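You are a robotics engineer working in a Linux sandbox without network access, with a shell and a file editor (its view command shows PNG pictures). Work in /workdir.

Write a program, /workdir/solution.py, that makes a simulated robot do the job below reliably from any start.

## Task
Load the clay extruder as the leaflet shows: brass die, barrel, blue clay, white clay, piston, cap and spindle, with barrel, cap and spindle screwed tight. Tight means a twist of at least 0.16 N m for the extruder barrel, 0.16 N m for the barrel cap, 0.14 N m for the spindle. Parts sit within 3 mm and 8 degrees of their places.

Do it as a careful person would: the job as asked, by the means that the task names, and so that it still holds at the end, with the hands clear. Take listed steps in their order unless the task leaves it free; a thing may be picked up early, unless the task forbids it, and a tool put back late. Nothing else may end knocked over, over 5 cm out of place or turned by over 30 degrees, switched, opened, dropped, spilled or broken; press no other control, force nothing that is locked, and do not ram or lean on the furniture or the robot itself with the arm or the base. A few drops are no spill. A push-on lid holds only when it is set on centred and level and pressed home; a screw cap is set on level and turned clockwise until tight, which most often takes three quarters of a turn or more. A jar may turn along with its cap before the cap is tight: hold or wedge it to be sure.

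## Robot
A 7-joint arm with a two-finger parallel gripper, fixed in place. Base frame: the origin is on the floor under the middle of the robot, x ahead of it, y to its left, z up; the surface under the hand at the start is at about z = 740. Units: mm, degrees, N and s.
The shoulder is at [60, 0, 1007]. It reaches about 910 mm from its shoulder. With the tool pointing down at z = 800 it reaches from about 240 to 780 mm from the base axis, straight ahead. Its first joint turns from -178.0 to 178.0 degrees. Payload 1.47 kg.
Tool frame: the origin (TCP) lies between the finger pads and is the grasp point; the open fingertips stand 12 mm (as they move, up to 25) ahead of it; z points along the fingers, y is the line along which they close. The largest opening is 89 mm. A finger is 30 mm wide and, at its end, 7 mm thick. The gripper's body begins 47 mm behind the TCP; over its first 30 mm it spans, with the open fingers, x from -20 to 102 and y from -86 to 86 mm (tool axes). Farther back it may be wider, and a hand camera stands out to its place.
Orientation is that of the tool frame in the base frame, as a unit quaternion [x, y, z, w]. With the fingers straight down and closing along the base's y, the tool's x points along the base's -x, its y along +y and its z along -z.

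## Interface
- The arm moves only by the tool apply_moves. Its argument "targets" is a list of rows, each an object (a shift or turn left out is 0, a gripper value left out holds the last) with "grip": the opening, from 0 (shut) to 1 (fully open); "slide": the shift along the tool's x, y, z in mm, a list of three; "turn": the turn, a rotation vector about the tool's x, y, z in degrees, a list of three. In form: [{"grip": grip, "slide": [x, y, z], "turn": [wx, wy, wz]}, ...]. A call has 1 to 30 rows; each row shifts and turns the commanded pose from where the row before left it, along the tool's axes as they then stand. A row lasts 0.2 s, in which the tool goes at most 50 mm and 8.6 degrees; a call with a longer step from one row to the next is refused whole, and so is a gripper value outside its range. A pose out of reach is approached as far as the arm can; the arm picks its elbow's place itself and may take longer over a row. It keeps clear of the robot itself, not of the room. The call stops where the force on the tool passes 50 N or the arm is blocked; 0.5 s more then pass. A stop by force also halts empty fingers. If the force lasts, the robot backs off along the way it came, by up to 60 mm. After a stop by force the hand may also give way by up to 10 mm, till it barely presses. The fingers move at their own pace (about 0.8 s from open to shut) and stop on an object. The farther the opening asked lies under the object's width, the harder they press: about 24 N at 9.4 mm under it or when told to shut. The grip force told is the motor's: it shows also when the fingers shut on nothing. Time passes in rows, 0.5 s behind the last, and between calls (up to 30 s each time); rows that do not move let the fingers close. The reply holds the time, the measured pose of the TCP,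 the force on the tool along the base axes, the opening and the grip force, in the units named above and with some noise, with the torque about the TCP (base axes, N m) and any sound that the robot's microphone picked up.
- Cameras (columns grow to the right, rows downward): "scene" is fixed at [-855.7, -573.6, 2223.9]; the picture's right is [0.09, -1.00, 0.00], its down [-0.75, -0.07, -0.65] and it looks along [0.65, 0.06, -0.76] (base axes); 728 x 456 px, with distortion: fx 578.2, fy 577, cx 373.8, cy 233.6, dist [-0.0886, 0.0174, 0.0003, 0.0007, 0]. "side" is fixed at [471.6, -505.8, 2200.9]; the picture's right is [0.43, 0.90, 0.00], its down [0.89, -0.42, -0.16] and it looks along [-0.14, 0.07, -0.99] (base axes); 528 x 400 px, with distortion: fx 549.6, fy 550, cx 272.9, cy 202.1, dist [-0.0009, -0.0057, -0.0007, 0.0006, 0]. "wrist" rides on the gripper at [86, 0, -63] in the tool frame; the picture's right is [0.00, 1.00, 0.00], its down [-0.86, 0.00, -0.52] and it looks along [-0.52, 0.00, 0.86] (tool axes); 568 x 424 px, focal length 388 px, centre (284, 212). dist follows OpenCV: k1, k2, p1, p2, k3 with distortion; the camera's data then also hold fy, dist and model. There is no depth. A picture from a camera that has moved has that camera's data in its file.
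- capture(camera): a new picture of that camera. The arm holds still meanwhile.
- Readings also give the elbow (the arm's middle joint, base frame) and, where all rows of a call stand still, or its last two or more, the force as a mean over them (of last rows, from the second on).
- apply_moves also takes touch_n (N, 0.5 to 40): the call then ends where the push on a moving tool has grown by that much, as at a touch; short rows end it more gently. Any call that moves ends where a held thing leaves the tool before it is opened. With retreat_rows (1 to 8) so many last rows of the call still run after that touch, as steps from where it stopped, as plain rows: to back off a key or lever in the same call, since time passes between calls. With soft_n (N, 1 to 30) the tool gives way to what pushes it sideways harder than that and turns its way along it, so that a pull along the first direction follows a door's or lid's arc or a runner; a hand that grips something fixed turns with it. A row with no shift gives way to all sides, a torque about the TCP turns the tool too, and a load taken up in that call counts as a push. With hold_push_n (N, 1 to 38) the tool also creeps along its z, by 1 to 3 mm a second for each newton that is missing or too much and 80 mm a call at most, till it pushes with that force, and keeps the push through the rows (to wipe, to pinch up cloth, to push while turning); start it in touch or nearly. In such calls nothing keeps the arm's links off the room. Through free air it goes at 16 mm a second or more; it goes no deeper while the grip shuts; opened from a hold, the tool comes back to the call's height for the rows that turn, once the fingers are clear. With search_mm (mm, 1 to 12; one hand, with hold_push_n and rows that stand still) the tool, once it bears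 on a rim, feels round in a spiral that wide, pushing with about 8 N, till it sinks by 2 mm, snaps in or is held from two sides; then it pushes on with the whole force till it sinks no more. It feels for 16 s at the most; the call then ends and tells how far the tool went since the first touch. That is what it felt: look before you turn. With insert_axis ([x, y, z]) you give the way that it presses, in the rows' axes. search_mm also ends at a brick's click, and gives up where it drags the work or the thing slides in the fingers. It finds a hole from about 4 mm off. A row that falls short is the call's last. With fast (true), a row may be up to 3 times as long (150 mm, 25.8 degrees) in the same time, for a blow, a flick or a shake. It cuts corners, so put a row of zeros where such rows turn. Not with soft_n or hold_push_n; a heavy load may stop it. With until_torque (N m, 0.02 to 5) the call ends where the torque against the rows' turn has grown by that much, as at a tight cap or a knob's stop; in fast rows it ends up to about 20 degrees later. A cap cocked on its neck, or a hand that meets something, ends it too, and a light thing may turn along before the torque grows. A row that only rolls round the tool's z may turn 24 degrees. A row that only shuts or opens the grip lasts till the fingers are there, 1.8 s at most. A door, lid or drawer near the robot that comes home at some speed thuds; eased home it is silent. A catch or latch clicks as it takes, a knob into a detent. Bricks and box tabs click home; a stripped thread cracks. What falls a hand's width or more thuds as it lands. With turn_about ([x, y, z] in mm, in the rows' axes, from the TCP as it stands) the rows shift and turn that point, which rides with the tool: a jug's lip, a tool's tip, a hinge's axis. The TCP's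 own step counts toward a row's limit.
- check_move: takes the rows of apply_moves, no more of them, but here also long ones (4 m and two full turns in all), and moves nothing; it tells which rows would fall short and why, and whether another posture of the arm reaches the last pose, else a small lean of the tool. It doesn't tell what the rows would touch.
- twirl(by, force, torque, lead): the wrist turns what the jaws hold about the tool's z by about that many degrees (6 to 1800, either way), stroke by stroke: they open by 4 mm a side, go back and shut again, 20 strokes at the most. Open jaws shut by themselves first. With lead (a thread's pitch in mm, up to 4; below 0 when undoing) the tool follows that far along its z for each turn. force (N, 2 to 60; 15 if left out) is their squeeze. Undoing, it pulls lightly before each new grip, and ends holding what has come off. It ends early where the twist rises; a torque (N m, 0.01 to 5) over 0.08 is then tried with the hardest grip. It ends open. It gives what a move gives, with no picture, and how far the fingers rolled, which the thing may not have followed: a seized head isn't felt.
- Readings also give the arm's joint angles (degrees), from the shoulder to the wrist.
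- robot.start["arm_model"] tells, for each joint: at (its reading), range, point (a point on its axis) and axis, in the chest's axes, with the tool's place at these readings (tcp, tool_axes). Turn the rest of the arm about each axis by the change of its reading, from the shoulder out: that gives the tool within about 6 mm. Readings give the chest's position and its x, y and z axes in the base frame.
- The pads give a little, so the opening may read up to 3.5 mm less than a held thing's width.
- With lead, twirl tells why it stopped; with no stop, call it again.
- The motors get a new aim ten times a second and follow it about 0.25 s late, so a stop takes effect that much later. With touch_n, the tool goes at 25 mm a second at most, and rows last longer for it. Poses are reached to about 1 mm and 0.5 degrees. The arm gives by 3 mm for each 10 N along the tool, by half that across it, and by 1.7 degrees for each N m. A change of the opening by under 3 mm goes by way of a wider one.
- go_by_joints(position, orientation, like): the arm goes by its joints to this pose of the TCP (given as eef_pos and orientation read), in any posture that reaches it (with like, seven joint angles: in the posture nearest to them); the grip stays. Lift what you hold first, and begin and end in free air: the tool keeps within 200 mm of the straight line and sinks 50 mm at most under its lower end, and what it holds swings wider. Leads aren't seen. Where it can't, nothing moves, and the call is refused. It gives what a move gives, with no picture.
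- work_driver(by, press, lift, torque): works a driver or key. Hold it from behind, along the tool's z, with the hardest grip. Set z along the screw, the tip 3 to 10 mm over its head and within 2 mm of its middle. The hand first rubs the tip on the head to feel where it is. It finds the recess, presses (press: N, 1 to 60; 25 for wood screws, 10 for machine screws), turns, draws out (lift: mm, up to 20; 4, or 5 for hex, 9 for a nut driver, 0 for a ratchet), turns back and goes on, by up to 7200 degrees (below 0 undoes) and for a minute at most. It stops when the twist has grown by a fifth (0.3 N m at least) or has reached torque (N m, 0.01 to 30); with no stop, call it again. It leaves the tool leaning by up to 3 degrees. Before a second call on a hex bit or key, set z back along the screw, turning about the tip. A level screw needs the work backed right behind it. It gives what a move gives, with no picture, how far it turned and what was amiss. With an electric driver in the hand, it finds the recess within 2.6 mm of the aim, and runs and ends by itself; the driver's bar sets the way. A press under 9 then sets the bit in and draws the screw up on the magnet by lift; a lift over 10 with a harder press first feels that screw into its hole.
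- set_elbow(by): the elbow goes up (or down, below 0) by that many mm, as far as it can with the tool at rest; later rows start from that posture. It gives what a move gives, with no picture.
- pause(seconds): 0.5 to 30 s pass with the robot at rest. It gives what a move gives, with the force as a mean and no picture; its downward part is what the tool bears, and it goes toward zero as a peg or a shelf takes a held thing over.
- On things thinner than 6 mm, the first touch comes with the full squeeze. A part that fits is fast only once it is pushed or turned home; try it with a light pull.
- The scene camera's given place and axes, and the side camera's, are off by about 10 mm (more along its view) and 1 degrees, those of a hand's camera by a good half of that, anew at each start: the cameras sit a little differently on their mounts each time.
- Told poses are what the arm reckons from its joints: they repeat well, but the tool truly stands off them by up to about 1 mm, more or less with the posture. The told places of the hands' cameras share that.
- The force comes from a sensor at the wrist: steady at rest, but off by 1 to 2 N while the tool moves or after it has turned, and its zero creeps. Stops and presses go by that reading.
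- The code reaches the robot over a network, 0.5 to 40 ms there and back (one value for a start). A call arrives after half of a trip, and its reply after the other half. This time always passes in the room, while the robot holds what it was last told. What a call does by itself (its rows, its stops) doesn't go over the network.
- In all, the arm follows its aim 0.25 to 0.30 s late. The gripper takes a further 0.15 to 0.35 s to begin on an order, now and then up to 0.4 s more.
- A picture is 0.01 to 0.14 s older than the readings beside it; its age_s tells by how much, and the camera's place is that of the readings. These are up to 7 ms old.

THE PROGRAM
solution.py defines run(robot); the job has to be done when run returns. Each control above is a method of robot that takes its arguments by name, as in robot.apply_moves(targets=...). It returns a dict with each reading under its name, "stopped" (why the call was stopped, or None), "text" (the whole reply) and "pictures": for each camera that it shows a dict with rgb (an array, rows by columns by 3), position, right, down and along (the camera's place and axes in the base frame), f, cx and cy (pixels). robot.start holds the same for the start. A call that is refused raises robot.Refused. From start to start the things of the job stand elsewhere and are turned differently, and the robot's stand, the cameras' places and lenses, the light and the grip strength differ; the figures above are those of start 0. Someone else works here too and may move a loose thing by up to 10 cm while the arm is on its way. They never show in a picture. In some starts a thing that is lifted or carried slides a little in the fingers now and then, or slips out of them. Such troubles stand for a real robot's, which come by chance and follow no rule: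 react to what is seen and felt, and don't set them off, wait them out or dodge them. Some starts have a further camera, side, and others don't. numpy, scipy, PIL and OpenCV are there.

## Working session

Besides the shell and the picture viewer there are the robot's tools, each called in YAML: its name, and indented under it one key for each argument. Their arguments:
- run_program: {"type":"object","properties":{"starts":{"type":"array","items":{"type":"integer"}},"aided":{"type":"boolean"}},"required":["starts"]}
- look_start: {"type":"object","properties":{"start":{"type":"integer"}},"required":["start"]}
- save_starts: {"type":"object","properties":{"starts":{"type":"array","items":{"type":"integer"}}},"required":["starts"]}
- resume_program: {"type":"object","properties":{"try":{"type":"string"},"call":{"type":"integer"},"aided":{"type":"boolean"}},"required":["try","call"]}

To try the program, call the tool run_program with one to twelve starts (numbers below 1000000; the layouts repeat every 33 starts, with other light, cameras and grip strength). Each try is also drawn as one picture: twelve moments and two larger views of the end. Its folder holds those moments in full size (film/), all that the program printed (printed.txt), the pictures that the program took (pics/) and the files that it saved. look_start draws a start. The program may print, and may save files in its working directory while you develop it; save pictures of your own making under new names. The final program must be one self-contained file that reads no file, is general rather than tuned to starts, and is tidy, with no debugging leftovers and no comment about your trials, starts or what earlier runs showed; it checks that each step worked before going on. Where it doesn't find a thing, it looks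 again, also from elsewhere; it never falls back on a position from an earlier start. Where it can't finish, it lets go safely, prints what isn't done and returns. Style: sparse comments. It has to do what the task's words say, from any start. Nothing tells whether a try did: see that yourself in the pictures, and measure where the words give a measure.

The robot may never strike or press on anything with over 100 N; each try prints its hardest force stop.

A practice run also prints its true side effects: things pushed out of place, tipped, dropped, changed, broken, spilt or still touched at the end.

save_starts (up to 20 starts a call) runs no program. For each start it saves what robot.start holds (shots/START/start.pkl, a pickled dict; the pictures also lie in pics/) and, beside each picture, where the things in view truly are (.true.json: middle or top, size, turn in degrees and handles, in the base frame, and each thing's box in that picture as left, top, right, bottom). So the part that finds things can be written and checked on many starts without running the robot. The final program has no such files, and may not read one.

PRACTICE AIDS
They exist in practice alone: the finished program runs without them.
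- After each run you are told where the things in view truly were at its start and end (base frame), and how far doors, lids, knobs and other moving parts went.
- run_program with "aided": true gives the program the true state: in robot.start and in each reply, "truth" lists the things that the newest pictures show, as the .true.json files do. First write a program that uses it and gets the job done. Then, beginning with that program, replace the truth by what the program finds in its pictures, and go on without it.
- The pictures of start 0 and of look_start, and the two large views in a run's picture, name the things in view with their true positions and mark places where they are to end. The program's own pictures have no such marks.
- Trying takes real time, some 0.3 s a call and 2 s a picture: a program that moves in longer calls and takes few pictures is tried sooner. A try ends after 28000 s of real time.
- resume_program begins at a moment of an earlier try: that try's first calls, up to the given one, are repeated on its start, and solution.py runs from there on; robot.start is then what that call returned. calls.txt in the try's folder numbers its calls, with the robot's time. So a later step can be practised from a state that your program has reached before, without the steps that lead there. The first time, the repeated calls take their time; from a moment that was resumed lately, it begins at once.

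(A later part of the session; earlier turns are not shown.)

```bash
cd /workdir && ls && wc -l src/*.py
```

```text
__pycache__
dev
pics
runs
shots
show.py
solution.py
src
src_v1
src_v2
src_v3
src_v4
start0
   74 src/a_geom.py
  217 src/b_view.py
  206 src/c_find.py
  115 src/d_arm.py
  145 src/e_room.py
  721 src/f_job.py
 1478 total
```

```bash
cd /workdir && cat src/f_job.py
```

```text
class Hold:
    """How a part sits in the fingers: its axis passes a point of the tool frame at a height on the part.

    Tilting the tool by `tilt` sets the part upright. A lobe of the spindle's knob is `roll` off the closing line.
    """

    def __init__(self, part, tilt, height, point, width=None, roll=0.0):
        self.part, self.tilt, self.height, self.width, self.roll = part, wrap(tilt), height, width or part.width, roll
        self.point = np.array(point, float)
        self.axis = np.array([np.sin(np.radians(tilt)), 0, -np.cos(np.radians(tilt))])
        self.across = np.cross(self.axis, SIDE)
        self.foot = self.point - height * self.axis
        self.tips = np.cos(np.radians(roll)) * SIDE + np.sin(np.radians(roll)) * self.across

    def moved(self, shift, turn=0, roll=0):
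        return Hold(self.part, self.tilt + turn, self.height, self.point + shift, self.width, self.roll + roll)

    def protrusion(self):
        """How far the foot stands out beyond the fingers."""
        return min((np.array([x, 0, fingertip(self.width)]) - self.foot) @ self.axis for x in (-15, 15))

    def fit_to_insert(self):
        part = self.part
        if part.name == 'spindle':
            return self.width == part.width and -85 < self.tilt < 0
        return not part.lies() and abs(self.tilt) < 45 and self.protrusion() > part.hold - (9 if part.pitch else 2.5)

    def fit_to_stand(self):
        clearance = ((hand_points(self.width + 16) - self.foot) @ self.axis).min()
        return self.part.name != 'spindle' and abs(self.tilt) < 70 and clearance > -1

    def part_points(self):
        plane = np.array([self.across, SIDE])
        return np.vstack([self.foot + h * self.axis + circle(0, r + lobe, 8)[:, :2] @ plane
                          for h, r, lobe in self.part.shape.rings])

    def points(self):
        return np.vstack([self.part_points(), hand_points(self.width)])


def standing_grasps(part):
    """Holds on a part that stands on either end, each with its cost and the attitudes that give it."""
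    upright = part.axis[2] > 0
    for tilt in (0, 8, -8, 16, -16, 24, -24, 32, -32, 40, 50, 60) if upright else (60, -30):
        x = -np.clip(tilt / 3, -10, 10)
        rise = 5 * np.cos(np.radians(tilt)) + (15 - abs(x)) * abs(np.sin(np.radians(tilt)))
        height = part.hold + rise if upright else min(part.waist, part.shape.length - 3 - rise)
        height, width = (48, 10) if part.name == 'spindle' else (height, part.width)
        hold = Hold(part, tilt if upright else tilt + 180, height, (x, 0, fingertip(width) - 5), width)
        yield hold, abs(tilt) / 10, [attitude(azimuth(part.foot) + turn, tilt) for turn in range(-170, 171, 10)]


def lying_grasps(part):
    """The same for a lying part. The spindle may be taken by its knob or by its rod."""
    def grasp(side, tilt, lean, height, width, x, back):
        yaw = bearing(part.axis) + 90 - 90 * side
        R = Rot.from_rotvec(side * lean * part.axis, degrees=True).as_matrix() @ attitude(yaw, tilt)
        axis = R.T @ part.axis
        hold = Hold(part, np.degrees(np.arctan2(axis[0], -axis[2])), height, (x, 0, fingertip(width) - back), width)
        return hold.moved(0, 0, np.degrees(np.arcsin(R @ hold.across @ heading(yaw - 90)))), R

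    ways = []
    for side in (-1, 1):
        if part.name == 'spindle':
            ways += [(abs(tilt - 45) / 30 + abs(lean) / 10, side, tilt, lean, part.waist, part.width, 0, 8 if lean else 12)
                     for tilt in (45, 30, 15, 0, -15, -30, 60) for lean in (0, 12, -12, 22, -22)]
            ways += [(cost + abs(lean) / 20 + abs(tilt) / 40, side, tilt, lean, height, 10, 0, 8 if abs(lean) > 30 else 10)
                     for cost, height in ((3, 48), (5, 30)) for tilt in (0, 15, -15, 30, -30, 50)
                     for lean in (0, 15, -15, 30, -30, 42, -42, 52, -52)]
        else:
            ways += [(abs(lean) / 10, side, tilt, lean, max(part.waist, 18), part.width, -tilt / 8, 6)
                     for tilt in (60, 40, 20, 0, -30) for lean in (0, 10, -10, 20, -20)]
    for cost, *way in ways:
        hold, R = grasp(*way)
        yield hold, cost + (0 if hold.fit_to_stand() else 8), [R]


def fit_spindle(view, p, R, hold, turns, rolls):
    """The hold on the spindle that the view shows, within those turns and rolls of the given one, and its score.

    The red ring gives a line of sight; its distance and the spindle's angles are fitted to the edges.
    """
    line = hold.foot + np.arange(-25, 52, 0.2)[:, None, None] * hold.axis + np.arange(-2.5, 3)[:, None] * SIDE
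    uv = view.pixel(p + line @ R.T)
    red = np.median(tones(view.sample(uv))[..., 1], 1) * view.shows(uv).all(1)
    sight = line[25 + np.convolve(red, np.repeat([-0.5, 0, 1, 0, -0.5], [15, 3, 15, 3, 15]), 'valid').argmax()].mean(0)
    ray = unit(sight - R.T @ (view.place - p))

    def pose(turn, roll, far=0, off=0, aside=0, skew=0):
        turned = hold.moved(0, turn, roll)
        axis = unit(turned.axis + np.radians(skew) * SIDE)
        ring = sight + 5 * square_to(ray, axis) + far * ray + off * np.cross(ray, SIDE) + aside * SIDE
        return ring - RING * axis, axis, turned

    def score(x, blur, distances=np.zeros(1)):
        foot, axis, turned = pose(*x)
        edges = hold.part.shape.score([view], p + R @ foot, R @ axis, np.outer(distances, R @ ray), blur, R @ turned.tips)
        return edges - 0.0005 * abs(x[0]) - 0.003 * abs(x[1])

    distances, starts, fits = np.arange(-30, 30, 0.7), [], []
    scores = np.array([[score((turn, roll), 2.0, distances) for roll in rolls] for turn in turns])
    for i, j, k in zip(*np.unravel_index(np.argsort(-scores.ravel())[:900], scores.shape)):
        x = np.array([turns[i], rolls[j], distances[k], 0, 0, 0])
        if len(starts) < 4 and all(np.abs(x - other)[[0, 2]].max() > 2.5 for other in starts):
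            starts.append(x)
    for x in starts:
        for blur in (2.0, 1.0):
            simplex = np.vstack([x, x + np.diag([0.5, 1.5, 0.5, 0.3, 0.4, 0.4]) * blur])
            fit = minimize(lambda y: 0.002 * y[5] ** 2 - score(y, blur)[0], x, method='Nelder-Mead',
                           options={'initial_simplex': simplex, 'xatol': 0.07, 'fatol': 1e-3})
            x = fit.x
        fits.append(fit)
    best = min(fits, key=lambda fit: fit.fun)
    foot, axis, turned = pose(*best.x)
    return turned.moved(foot - SIDE * (foot + hold.height * axis)[1] - turned.foot), -best.fun


class Job:
    def __init__(self, robot):
        self.robot, self.arm = robot, Arm(robot)
        self.mount = np.zeros(6)
        self.parts = make_parts()
        self.die, self.barrel, *_, self.cap, self.spindle = self.parts
        self.loaded, self.failed = [], []
        self.hold = self.grasped = self.room = self.boss = None
        self.bias = np.zeros(3)

    # Moving

    def must(self, stopped):
        if stopped:
            raise Trouble(stopped)

    def soar(self, p, R):
        """A move high over everything on the table."""
        stopped = self.arm.carry(sweep(self.arm.p, self.arm.angles(), p, unwound(p, R), swing=True))
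        self.must(stopped != SHORT and stopped)

    def route(self, p, R, opening=None):
        points = self.hold.points() if self.hold else hand_points(max(self.arm.gap, opening or 0))
        return self.room.route(self.arm, p, R, points, [self.hold.part] if self.hold else [])

    def go_home(self):
        """Takes the hand up and in, and sets the elbow right if it has wandered."""
        arm = self.arm
        way = self.route(level(SHOULDER + 470 * heading(azimuth(arm.p)), TABLE + 370), attitude(azimuth(arm.p)))
        stopped = arm.carry(way) if way else 'there is no way up'
        if stopped != SHORT or arm.p[2] < TABLE + 330:
            self.must(stopped)
        if stopped or arm.twisted() > 25:
            arm.untwist()

    def travel(self, p, R, opening=None):
        """Goes to a pose if there is a clear way and the arm gets there."""
        if self.arm.twisted() > (100 if self.hold else 70):
            self.go_home()
        for _ in range(2):
            way = self.route(p, R, opening)
            if not way:
                return False
            stopped = self.arm.carry(way, opening)
            if stopped != SHORT:
                self.failed += [R] if stopped and not self.hold else []
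                self.must(stopped)
                return True
            self.go_home()
        return False

    def go_to_first(self, options, failure, opening=None):
        """Goes to the first pose of the first option (cost, poses, ...) that can be reached, and returns the option."""
        for option in islice(options, 8):
            if self.travel(*option[1][0], opening):
                return option
        raise Trouble(failure)

    def over(self, height):
        return level(self.boss, TABLE + height)

    # Looking

    def look(self):
        return View(self.arm.picture(), self.mount, np.inf if self.hold else self.arm.gap)

    def look_down(self, direction, radius, height, tilt=31):
        R = attitude(direction, tilt)
        p = level(SHOULDER + radius * heading(direction), TABLE + height) - R @ CAMERA
        if self.room:
            self.travel(p, R, OPEN)
        else:
            self.soar(p, R)
        return self.look()

    def look_at(self, point, distance, tilts, yaw=None):
        """A picture with the point in its middle, from the best pose that is clear."""
        yaw = azimuth(point) if yaw is None else yaw
        options = []
        for i, tilt in enumerate(tilts):
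            for turn in range(-165, 166, 15):
                R = attitude(yaw + turn, tilt)
                eye = point - distance * R @ GAZE
                options.append((i + abs(turn) / 40 + 5 * self.room.hides(point, eye), [(eye - R @ CAMERA, R)]))
        self.go_to_first(self.room.best(options, hand_points(OPEN)), 'there is no place to look from', OPEN)
        return self.look()

    def survey(self):
        direction, radius = azimuth(self.boss), np.linalg.norm((self.boss - SHOULDER)[:2])
        step = np.degrees(185 / radius)
        return ([self.look_down(direction + k * step, np.clip(radius - 20, 470, 600), 470) for k in (2, 1, 0, -1, -2)]
                + [self.look_down(direction + k * step, np.clip(radius + 70, 560, 660), 490, 47)
                   for k in (-2.1, -1.3, -0.4, 0.4, 1.3, 2.1)])

    def find_boss(self):
        self.must(self.arm.shift(level(self.arm.p, max(self.arm.p[2], TABLE + 360)), opening=OPEN))
        start = azimuth(self.arm.p)
        for radius in (540, 620, 460):
            for turn in (0, -30, 30, 60, -60, -90, 90):
                view = self.look_down(np.clip(start + turn, -160, 160), radius, 490)
                self.boss, score = spot_boss(view)
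                if score > 0.6:
                    return view
        raise Trouble('the stand is not to be seen')

    def prepare(self):
        """Finds the stand, calibrates the camera on its boss, and maps the table."""
        views = [self.find_boss()]
        direction = azimuth(self.boss)
        for turn, tilt, aside in ((-140, 10, 40), (-70, 31, -50), (70, 31, 50), (140, 10, -40)):
            R = attitude(direction + turn, tilt)
            p, gaze = self.boss + aside * R[:, 1] - R @ CAMERA, R @ GAZE
            self.soar(p + gaze * (TABLE + 325 - p[2]) / gaze[2], R)
            views.append(self.look())
        self.boss, sights = calibrate(views, self.mount, self.boss)
        if sights < 3:
            raise Trouble('the camera could not be calibrated')
        stand = find_stand(views, self.boss)
        views += self.survey()
        table, depth = find_table(views[5:], stand)
        self.room = Room(stand, table, depth, self.parts)
        self.room.easel = find_easel(views[5:], table, depth)
        self.find_all(views)
        dbg_room(self)  #D
        views = views[:5] + [self.look_at(self.boss, 170, tilts, direction + turn) for turn, tilts in
                             ((130, [-12, 0]), (70, [31]), (0, [-12, 0]), (-70, [31]), (-130, [-12, 0]))]
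        self.boss, _ = calibrate(views, self.mount, self.boss)
        log('calibrated', self.mount, self.boss)  #D

    def find(self, part, views, rests, least, around=None, reach=260, barren=()):
        """Sets where the part is, if the views show it on the table in one of the ways to rest."""
        room = self.room
        grid = (Grid(room.table.world([room.depth / 2 - 20, 0, 0]), (room.depth / 2 + 20, 620), 3.5, room.table.yaw)
                if around is None else Grid(around, max(reach, 120), 2.5))
        low = np.dstack([grid.xy, np.full(grid.xy.shape[:2], TABLE + 25)])
        on_table = room.table.local(low)[..., 0] > 0
        bare = on_table & (room.gaps(low, [part])[1:].min(0) > 10)
        free = on_table & (room.gaps(low, [part] + [room.rack] * (part is self.die))[1:].min(0) > 5)
        for place in (self.boss, *barren):
            free &= np.linalg.norm(grid.xy - place[:2], axis=-1) > 25
        if around is not None:
            free &= np.linalg.norm(grid.xy - around[:2], axis=-1) < reach
        found = sorted((f for rest in rests for f in spot(part, views, grid, bare, free, *rest)), key=lambda f: -f[0])
        log('find', part.name, [(round(float(s), 2), int(np.degrees(np.arccos(a[2]))), (f + a * part.shape.length / 2).round(1)) for s, f, a in found[:4]])  #D
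        if not found or found[0][0] < least:
            return False
        part.clarity, part.foot, part.axis = found[0]
        if part.lies() and len(part.shape.tubes) == 1 and part.axis @ (part.foot - SHOULDER) > 0:
            part.foot, part.axis = part.point(part.shape.length), -part.axis
        waist = part.point(part.waist)
        near = nearest_views(views, waist)
        if part is self.spindle and box_gap(level(waist, TABLE + 4), room.stand, (31, -59, 0), (84, 59, 8)) < 0:
            part.foot, part.axis, _ = fit_lying(part, near, waist + 8 * UP, span(bearing(part.axis), 8, 4), part.slope())
        if part is self.die and part.axis[2] > 0.9 and part.foot[2] > TABLE + 10:
            if room.rack is None or np.linalg.norm((room.rack.world(HOLES) - part.foot)[:, :2], axis=1).min() > 5:
                room.rack = find_rack(near, part.foot)
            room.other_dies = [hole for hole in room.rack.world(HOLES) if np.linalg.norm((hole - part.foot)[:2]) > 25]
        dbg_part(part)  #D
        return True

    def confirm(self, part):
        """Measures the part's place from close by; False if it is not there."""
        view = self.look()
        if part.lies():
            foot, axis, edges = fit_lying(part, [view], part.point(part.waist), span(bearing(part.axis), 6, 3), part.slope())
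        else:
            axis, (foot, edges) = part.axis, part.shape.locate([view], part.foot, part.axis, 8)
        log('confirm', part.name, '%.2f' % edges, foot - part.foot)  #D
        there = edges > min(0.2, part.clarity)
        if there:
            part.foot, part.axis = foot, axis
        dbg_part(part)  #D
< truncated lines 292-419 >
...oint) * [1, 0, 1])
        self.check_grip()
        dbg_hold(self)  #D
        if self.hold.fit_to_insert():
            self.see_offset()
        self.must(arm.shift(arm.p + 30 * UP, step=10))
        self.check_grip()

    def holds(self):
        return self.hold is not None and -7 < self.arm.gap - self.hold.width < 3

    def check_grip(self):
        if not self.holds():
            raise Trouble('it is not in the fingers')

    def release(self):
        arm = self.arm
        arm.grip(arm.gap + 16)
        self.hold = None
        self.must(arm.shift(arm.p - 60 * arm.R[:, 2], step=15))

    def put_down(self):
        """Sets the held part on a free spot: upright if the hold allows that, else lying with its foot outward."""
        arm, room, hold, part = self.arm, self.room, self.hold, self.hold.part
        upright = hold.fit_to_stand()
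        tilt = hold.tilt if upright else hold.tilt - 90 * np.sign(hold.tilt)
        spots = room.table.world([(x, y, 20) for x in np.arange(80, room.depth - 150, 40) for y in np.arange(-400, 401, 40)])
        hands = spots + 110 * (UP - square_to(spots - SHOULDER, UP))
        options = []
        spaces = np.minimum(room.gaps(np.array([spots, hands]), [part])[1:].min((0, 1)), room.table.local(spots)[:, 0])
        for place, space in zip(spots, spaces):
            radius = np.linalg.norm((place - SHOULDER)[:2])
            for turn in range(-150, 151, 30) if space > 50 and 380 < radius < 680 else ():
                R = attitude(azimuth(place) + turn, tilt)
                p = level(place - R @ hold.point, TABLE + 8 - (hold.points() @ R[2]).min())
                astray = turn if upright else wrap(bearing(-R @ hold.axis) - azimuth(place))
                again = not upright and np.linalg.norm((place - part.point(part.waist))[:2]) < 70
                cost = abs(astray) / 60 + abs(radius - 550) / 150 + np.linalg.norm(p - arm.p) / 500 - min(space, 130) / 30
                cost += 2 * again
                options.append((cost, [(p + 25 * UP, R), (p, R), (p - 60 * R[:, 2], R)]))
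        _, poses = self.go_to_first(room.best(options, hold.points(), [part]), 'there is no place to put it down')
        self.check_grip()
        arm.shift(poses[1][0] - 14 * UP, step=2.5, touch_n=3)
        part.foot, part.axis = self.held_foot(), arm.R @ hold.axis
        log('put down', part.name, part.foot, part.axis)  #D
        self.release()
        waist = part.point(part.waist)
        if not self.inspect(part):
            self.search(part, waist)

    # Putting in

    def fit_hold(self, hold, shifts, blur):
        """For each shift in the tool frame, how well a new picture shows the part there."""
        p, R = self.arm.p, self.arm.R
        return hold.part.shape.score([self.look()], p + R @ hold.foot, R @ hold.axis, shifts @ R.T, blur, R @ hold.tips)

    def see_offset(self):
        """Measures where the fingers have closed on a part that still rests on its support."""
        arm, hold = self.arm, self.hold
        if hold.part is self.spindle:
            seen, score = fit_spindle(self.look(), arm.p, arm.R, hold, np.arange(-18, 19), np.arange(-24, 25, 8))
            self.hold = seen if score > 0.15 else hold
            # The table gives the knob's height better than the picture gives its distance.
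            ray = unit(hold.point - CAMERA)
            miss = (hold.point - self.hold.point) @ hold.across / (ray @ hold.across)
            self.bias = miss * ray * (abs(miss) < 10 and abs(self.hold.tilt - hold.tilt) < 4)
            self.hold = self.hold.moved(self.bias)
            log('see_offset spindle', '%.2f' % score, self.hold.point - hold.point, 'turn %.1f roll %.1f/%.1f' % (self.hold.tilt - hold.tilt, self.hold.roll, hold.roll), self.bias)  #D
        else:
            steps = np.array([(a, b) for a in np.arange(-15, 15.1, 0.2) for b in np.arange(-1.2, 1.3, 0.3)])
            shifts = steps @ [unit(np.cross(SIDE, arm.R[2])), SIDE]
            scores = self.fit_hold(hold, shifts, 0.7) - np.minimum(0.006 * steps[:, 0] ** 2, 0.1)
            log('see_offset', hold.part.name, shifts[scores.argmax()], '%.2f' % scores.max())  #D
            self.hold = hold.moved(shifts[scores.argmax()] * [1, 0, 1])
        self.grasped = self.hold
        dbg_hold(self)  #D

    def see_slide(self):
        """Measures how the part has slid in the fingers since it was grasped."""
        arm, hold = self.arm, self.grasped
        if hold.part is self.spindle:
            seen, score = fit_spindle(self.look(), arm.p, arm.R, hold, np.arange(-36, 37), [0])
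            log('see_swing', '%.2f' % score, seen.point + self.bias - hold.point, 'turn %.1f' % (seen.tilt - hold.tilt))  #D
            if score < 0.15:
                raise Trouble('it is not to be seen in the fingers')
            self.hold = seen.moved(self.bias)
        else:
            steps = np.array([(a, b) for a in np.arange(-3, 36, 0.25) for b in (-0.6, 0, 0.6, 1.2)])
            scores = self.fit_hold(hold, steps @ [-hold.axis, SIDE], 2.0) + 0.03 * (steps[:, 0] < 2.5)
            slide = steps[scores.argmax(), 0]
            log('see_slide', hold.part.name, steps[scores.argmax()], '%.2f' % scores.max(), 'null %.2f' % scores[steps[:, 0] < 2.5].max())  #D
            self.hold = hold.moved(-slide * hold.axis) if slide >= 2.5 else hold
        dbg_hold(self)  #D
        if not self.hold.fit_to_insert():
            raise Trouble('it has slid in the fingers')

    def held_foot(self):
        return self.arm.p + self.arm.R @ self.hold.foot

    def depth(self):
        return TABLE + self.hold.part.mouth - self.held_foot()[2]

    def upright(self):
        return attitude(angles(self.arm.R)[0], self.hold.tilt)

    def hover(self):
        """Brings the held part over the extruder and sees how it hangs now."""
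        for _ in range(3):
            tilt = self.hold.tilt
            self.go_to_first(self.insertions(self.hold), 'there is no room to put it in')
            self.check_grip()
            self.see_slide()
            if abs(self.hold.tilt - tilt) < 6:
                return
        raise Trouble('it keeps swinging in the fingers')

    def feel_foot(self, top):
        """Measures how far the foot hangs down by setting it on the extruder's top, beside the opening."""
        arm, R = self.arm, self.upright()
        beside = self.over(top) + 8.5 * R[:, 1] - R @ self.hold.foot
        if not arm.shift(beside + 9 * UP, R, step=8, touch_n=4):
            arm.shift(beside - 6 * UP, R, step=1.5, touch_n=2)
        self.check_grip()
        if self.hold.part is self.spindle:
            self.see_slide()
        correction = (TABLE + top - self.held_foot()[2]) * self.hold.axis
        log('felt', self.hold.part.name, '%.1f' % (correction @ self.hold.axis), bool(arm.reply['stopped']))  #D
        if arm.reply['stopped']:
            self.hold, self.bias = self.hold.moved(correction), self.bias + correction
        dbg_hold(self)  #D
        self.must(arm.shift(arm.p + 5 * UP, R))

    def lower(self, start):
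        """Lowers the held part into the opening, feeling round for it if need be; True if it is in."""
        arm, part, R = self.arm, self.hold.part, self.upright()
        rim = self.over(part.mouth) - R @ self.hold.foot
        above = rim + (start - part.mouth) * UP
        if not arm.shift(above, R, step=8, touch_n=6):
            arm.settle(above, R)
        dbg_hold(self)  #D
        wanted = part.entry if part.pitch else min(part.entry, self.hold.protrusion())
        arm.shift(rim - (wanted + 6) * UP, R, step=2, touch_n=4)
        log('touch', part.name, 'depth %.1f of %.1f' % (self.depth(), wanted))  #D
        dbg_hold(self)  #D
        enough, before = wanted - (2 if part.pitch else 4), -np.inf
        while self.holds() and before + 1.5 < self.depth() < enough:
            before = self.depth()
            arm.read(self.robot.apply_moves(targets=[{}] * 5, hold_push_n=7, search_mm=4, insert_axis=(-arm.R[2]).tolist()))
            log('searched', part.name, 'depth %.1f' % self.depth())  #D
            dbg_hold(self)  #D
        self.check_grip()
        return self.depth() >= enough

    def peck(self):
        """Taps the spindle's tip down till it drops into the cap. Dragging it would swing it in the fingers."""
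        arm, hold, mouth, R = self.arm, self.hold, self.over(self.spindle.mouth), self.upright()
        spots = lattice(7, 0.3) @ [np.cross(R[:, 1], UP), R[:, 1]]
        odds = np.exp(-(spots ** 2).sum(1) / 14 - (spots @ R[:, 1]) ** 2 / 6)
        for _ in range(36):
            p = mouth + spots[odds.argmax()] - R @ hold.foot
            touched = arm.shift(p + 3.5 * UP, R, step=3, touch_n=2) or arm.shift(p - 6.5 * UP, R, step=1.5, touch_n=2)
            if touched and 0.8 < self.depth() < 3:
                touched = arm.shift(level(arm.p, p[2] - 7), R, step=1, touch_n=3)
            self.check_grip()
            depth, miss = self.depth(), level(self.held_foot() - mouth, 0)
            self.see_slide()
            slid = np.linalg.norm(self.hold.foot - hold.foot) > 2
            log('peck', spots[odds.argmax()], miss, 'depth %.1f' % depth, 'slid' * int(slid))  #D
            if slid:
                return False
            self.hold = hold
            if touched and 2.6 < depth < 6:
                return True
            odds *= 1 - (0.98 if depth < 0.8 else 0.4) * np.exp(-np.linalg.norm(spots - miss, axis=1) ** 4 / 1.5)
            self.must(arm.shift(arm.p + (depth + 3.5) * UP, step=4))
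        return False

    def insert(self, part):
        top = part.mouth + (self.die.shape.length - self.die.entry if part is self.barrel else 0)
        for _ in range(3):
            self.hover()
            if part.pitch:
                self.feel_foot(top)
            if self.peck() if part is self.spindle else self.lower(top + (5 if part.pitch else 9)):
                part.foot, part.axis = self.over(part.mouth - min(self.depth(), part.entry)), UP
                return
            self.must(self.arm.shift(self.arm.p + 30 * UP, step=8))
        raise Trouble('it does not go in')

    def take_from_above(self, part, height, play):
        """Sets the open fingers round a part on the extruder's axis, with their tips at that height on it."""
        hold = Hold(part, 0, height, (0, 0, fingertip(part.width)))
        options = []
        for turn in range(-90, 91, 15):
            R = attitude(azimuth(self.boss) + turn)
            p = part.foot - R @ hold.foot
            options.append((abs(turn) / 200, [(p + 60 * UP, R), (p + 20 * UP, R)]))
        opening = part.width + play
        _, poses = self.go_to_first(self.room.best(options, hand_points(opening), [part]), 'it is out of reach', opening)
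        R = poses[0][1]
        self.reach_in(part.foot - R @ hold.foot, R)
        self.arm.settle(part.foot - R @ hold.foot, R)
        return hold

    def screw(self, part):
        arm = self.arm
        if self.hold and (abs(self.hold.tilt) > 3 or abs(self.hold.foot[0]) > 2.5 or self.hold.protrusion() > part.hold + 4):
            self.release()
        if self.hold is None:
            self.take_from_above(part, part.hold - (8 if part is self.spindle else 0), 18)
        self.hold, start = None, arm.p[2]
        for _ in range(5):
            stopped = arm.read(self.robot.twirl(by=1800, torque=part.torque, lead=part.pitch))
            log('twirl', arm.reply['fingers rolled'], arm.reply['strokes'], 'down %.1f' % (start - arm.p[2]), stopped)  #D
            if stopped:
                break
        part.foot = part.foot + (arm.p[2] - start) * UP
        self.must(arm.shift(arm.p + 60 * UP, step=15))
        if 'twist' not in (stopped or ''):
            raise Trouble('it does not get tight')

    def unscrew(self, part):
        hold = self.take_from_above(part, part.hold, 18)
        self.arm.read(self.robot.twirl(by=-1200, lead=-part.pitch))
        log('untwirl', self.arm.reply['text'][-300:])  #D
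        self.arm.grip(0)
        self.hold = hold

    def check_seat(self, part):
        for turn in (0, 80):
            seen = self.see_mounted(part, turn)
            if seen and part.foot[2] < TABLE + part.seat + 3:
                return
        if seen and part in (self.barrel, self.cap):
            self.unscrew(part)
        raise Trouble('it sits too high' if seen else 'it is not to be seen on the extruder')

    def entered(self, part):
        """Whether the part stands in its opening or at the start of its thread."""
        return (np.linalg.norm((part.foot - self.boss)[:2]) < 3 and part.axis[2] > 0.9
                and part.foot[2] < TABLE + part.mouth + (4 if part is self.spindle else -2.5))

    def bring(self, part):
        """Takes the part in a hold in which it can be put in, laying it down in between if need be."""
        for _ in range(6):
            self.pick(part)
            if self.hold.fit_to_insert() and next(self.insertions(self.hold), None):
                return
            self.put_down()
        raise Trouble('it cannot be held so that it goes in')

    def load(self, part):
        near, self.failed = None, []
        for _ in range(7):
            try:
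                if self.holds():
                    self.must(self.arm.shift(self.arm.p + 25 * UP, step=8))
                    self.put_down()
                if part.foot is None:
                    self.search(part, near)
                if not self.entered(part):
                    self.bring(part)
                    self.insert(part)
                if part.pitch:
                    self.screw(part)
                elif self.hold:
                    self.release()
                self.check_seat(part)
                part.foot = self.over(part.seat)
                self.loaded.append(part)
                dbg_part(part)  #D
                return
            except (Trouble, self.robot.Refused) as trouble:
                failure = trouble
                log('TROUBLE', part.name, trouble)  #D
                if self.hold and not self.holds():
                    near, part.foot = self.held_foot(), None
                    self.release()
                elif not self.hold and part.foot is not None:
                    near, part.foot = part.foot, None
        raise Trouble(failure)

    def withdraw(self):
        """Sets down whatever is held and takes the hand clear."""
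        for step in (self.put_down, self.go_home) if self.holds() else (self.go_home,):
            try:
                step()
            except (Trouble, self.robot.Refused) as trouble:
                print(f'While withdrawing: {trouble}')


def run(robot):
    job = Job(robot)
    try:
        job.prepare()
        for part in job.parts:
            job.load(part)
    except (Trouble, robot.Refused) as trouble:
        left = [part.name for part in job.parts if part not in job.loaded]
        print(f'Not done: {", ".join(left)}. Stopped at the {left[0]}: {trouble}')
    if job.room:
        job.withdraw()
```

```bash
cd /workdir && sed -n 288,422p src/f_job.py
```

```text
        there = edges > min(0.2, part.clarity)
        if there:
            part.foot, part.axis = foot, axis
        dbg_part(part)  #D
        return there

    def find_all(self, views, but=None):
        loose = [self.parts[i] for i in (0, 2, 4, 3, 5, 1, 6) if self.parts[i] not in self.loaded + [but]]
        for part in loose:
            part.foot = None
        for part in loose:
            self.find(part, views, part.rests[:1], 0.16)

    def see_mounted(self, part, turn=0):
        """Looks for the part upright on the extruder, and sets its place if it is there."""
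        sunk, sleeve = part.entry > part.shape.length, part in (self.barrel, self.cap)
        top = self.over(max(part.mouth, part.seat + part.face[0]))
        view = self.look_at(top, 175, [31] if sunk else [0, 15], azimuth(top) + turn)
        if sunk:
            face = Shape([(part.face[0] - 0.1, part.face[0], part.face[1])])
            fits = [face.locate([view], self.over(part.seat), UP, 2)]
        else:
            start, directions = self.over((part.seat + part.mouth) / 2), np.array([0.15 * view.axes[:, 0], UP])
            fits = [part.shape.locate([view], start, UP, 16, directions)]
            if sleeve:
                fits.append(part.shape.locate([view], self.over(part.mouth), UP, 15))
        foot, edges = max(fits, key=lambda fit: fit[1])
        rings = circle(foot + part.face[0] * UP, 0.65 * part.face[1]), circle(self.over(0), 130)
        colour, table = (np.median(tones(view.sample(view.pixel(ring))), 0) for ring in rings)
        log('mounted', part.name, foot - self.over(part.seat), 'edges %.2f like %.2f' % (edges, part.likeness(colour - table, True)))  #D
        if edges * part.likeness(colour - table, True) < (0.15 if sleeve else 0.06):
            return False
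        part.foot, part.axis = foot, UP
        return True

    def look_round(self, point, distance, tilts):
        views = []
        for turn in (-115, 0, 115):
            with suppress(Trouble):
                views.append(self.look_at(point, distance, tilts, azimuth(point) + turn))
        return views

    def inspect(self, part):
        """Finds the part anew from close by. The surer it was to be there, the poorer a fit will do."""
        point, part.foot = part.point(part.waist), None
        least = 0.13 if part.clarity > 0.23 else 0.18
        return self.find(part, self.look_round(point, 210, [0, 15, 31, 45]), part.rests, least, point, 40)

    def search(self, part, near):
        """Looks for a part round a place, then all over the table, and at each likely spot from close by."""
        part.foot = None
        if near is not None and np.linalg.norm((near - self.boss)[:2]) < 75 and self.see_mounted(part):
            return
        for around in ([] if near is None else [level(near, TABLE + 20)]) + [None]:
            if around is None:
                views = self.survey()
                self.find_all(views, part)
            else:
                views = self.look_round(around, 380, [18, 31, 45])
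            barren = []
            while len(barren) < 3 and self.find(part, views, part.rests, 0.12, around, barren=barren):
                barren.append(part.point(part.waist))
                if self.inspect(part):
                    return
        raise Trouble('it is not to be seen')

    # Picking up and putting down

    def insertions(self, hold):
        """The poses from which a held part can be put in, best first."""
        options = []
        for turn in range(-170, 171, 10):
            R = attitude(azimuth(self.boss) + turn, hold.tilt)
            rim = self.over(hold.part.mouth) - R @ hold.foot
            low = rim + (-hold.part.entry if hold.part.pitch else 12) * UP
            high = rim + (55 if hold.part is self.barrel else 40) * UP
            options.append((abs(turn) / 200, [(high, R), (low, R), (low - 60 * R[:, 2], R)]))
        return self.room.best(options, hand_points(hold.width + 16), [hold.part])

    def grasps(self, part):
        """The grasps that are clear, best first, as (cost, poses, hold, opening)."""
        groups, after = {}, {}
        for hold, cost, attitudes in (lying_grasps if part.lies() else standing_grasps)(part):
            if any(z < -43 and x > -35 for x, _, z in hold.part_points()):
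                continue
            key = round(hold.tilt), hold.fit_to_insert()
            if key not in after:
                insertion = next(self.insertions(hold), None) if key[1] else None
                after[key] = insertion[0] if insertion else 5
            for R in attitudes:
                p = part.foot - R @ hold.foot
                poses = [(p - back * R[:, 2], R) for back in (70, 45, 25, 10, 0)] + [(p + 30 * UP, R)]
                for play, extra in ((16, 0), (8, 1.2)):
                    total = cost + after[key] + extra + abs(wrap(angles(R)[0] - azimuth(p))) / 300
                    total += sum(5 for failed in self.failed if np.trace(failed.T @ R) > 2.75)
                    groups.setdefault(hold.width + play, []).append((total, poses, hold, hold.width + play))
        return merge(*[self.room.best(options, hand_points(opening), [part]) for opening, options in groups.items()],
                     key=lambda option: option[0])

    def reach_in(self, p, R):
        """Brings the open fingers along their length to a grasp."""
        arm = self.arm
        near = p - min(45, (p - arm.p) @ R[:, 2]) * R[:, 2]
        arm.follow([(near, R)] * 2 + [(p + t * (near - p), R) for t in (0.5, 0.25, 0.1, 0)], touch_n=6)
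        if np.linalg.norm(arm.p - p) > 3:
            self.failed.append(R)
            arm.shift(arm.p - 50 * R[:, 2])
            raise Trouble('the fingers met something')

    def pick(self, part):
        arm = self.arm
        for _ in range(4):
            expected, axis = part.foot, part.axis
            grasps = self.grasps(part)
            best = next(grasps, None)
            if best is None:
                raise Trouble('there is no room to grasp it')
            _, poses, hold, opening = self.go_to_first(chain([best], grasps), 'there is no way to it', best[3])
            log('plan', part.name, '%.1f' % _, angles(poses[0][1]).round(), 'theta %.0f' % hold.tilt, opening)  #D
            if abs(arm.gap - opening) > 3:
                arm.grip(opening)
            if self.confirm(part):
                break
            self.search(part, expected)
        else:
            raise Trouble('it does not stay where it was seen')
        R = poses[0][1]
        if part.lies():
            R = attitude(*(angles(R) + [np.clip(wrap(bearing(part.axis) - bearing(axis)), -7, 7), 0, 0]))
        self.reach_in(part.foot - R @ hold.foot, R)
        arm.grip(0)
        self.hold = hold.moved((arm.R.T @ (part.point(hold.height) - arm.p) - hold.point) * [1, 0, 1])
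        self.check_grip()
        dbg_hold(self)  #D
        if self.hold.fit_to_insert():
```

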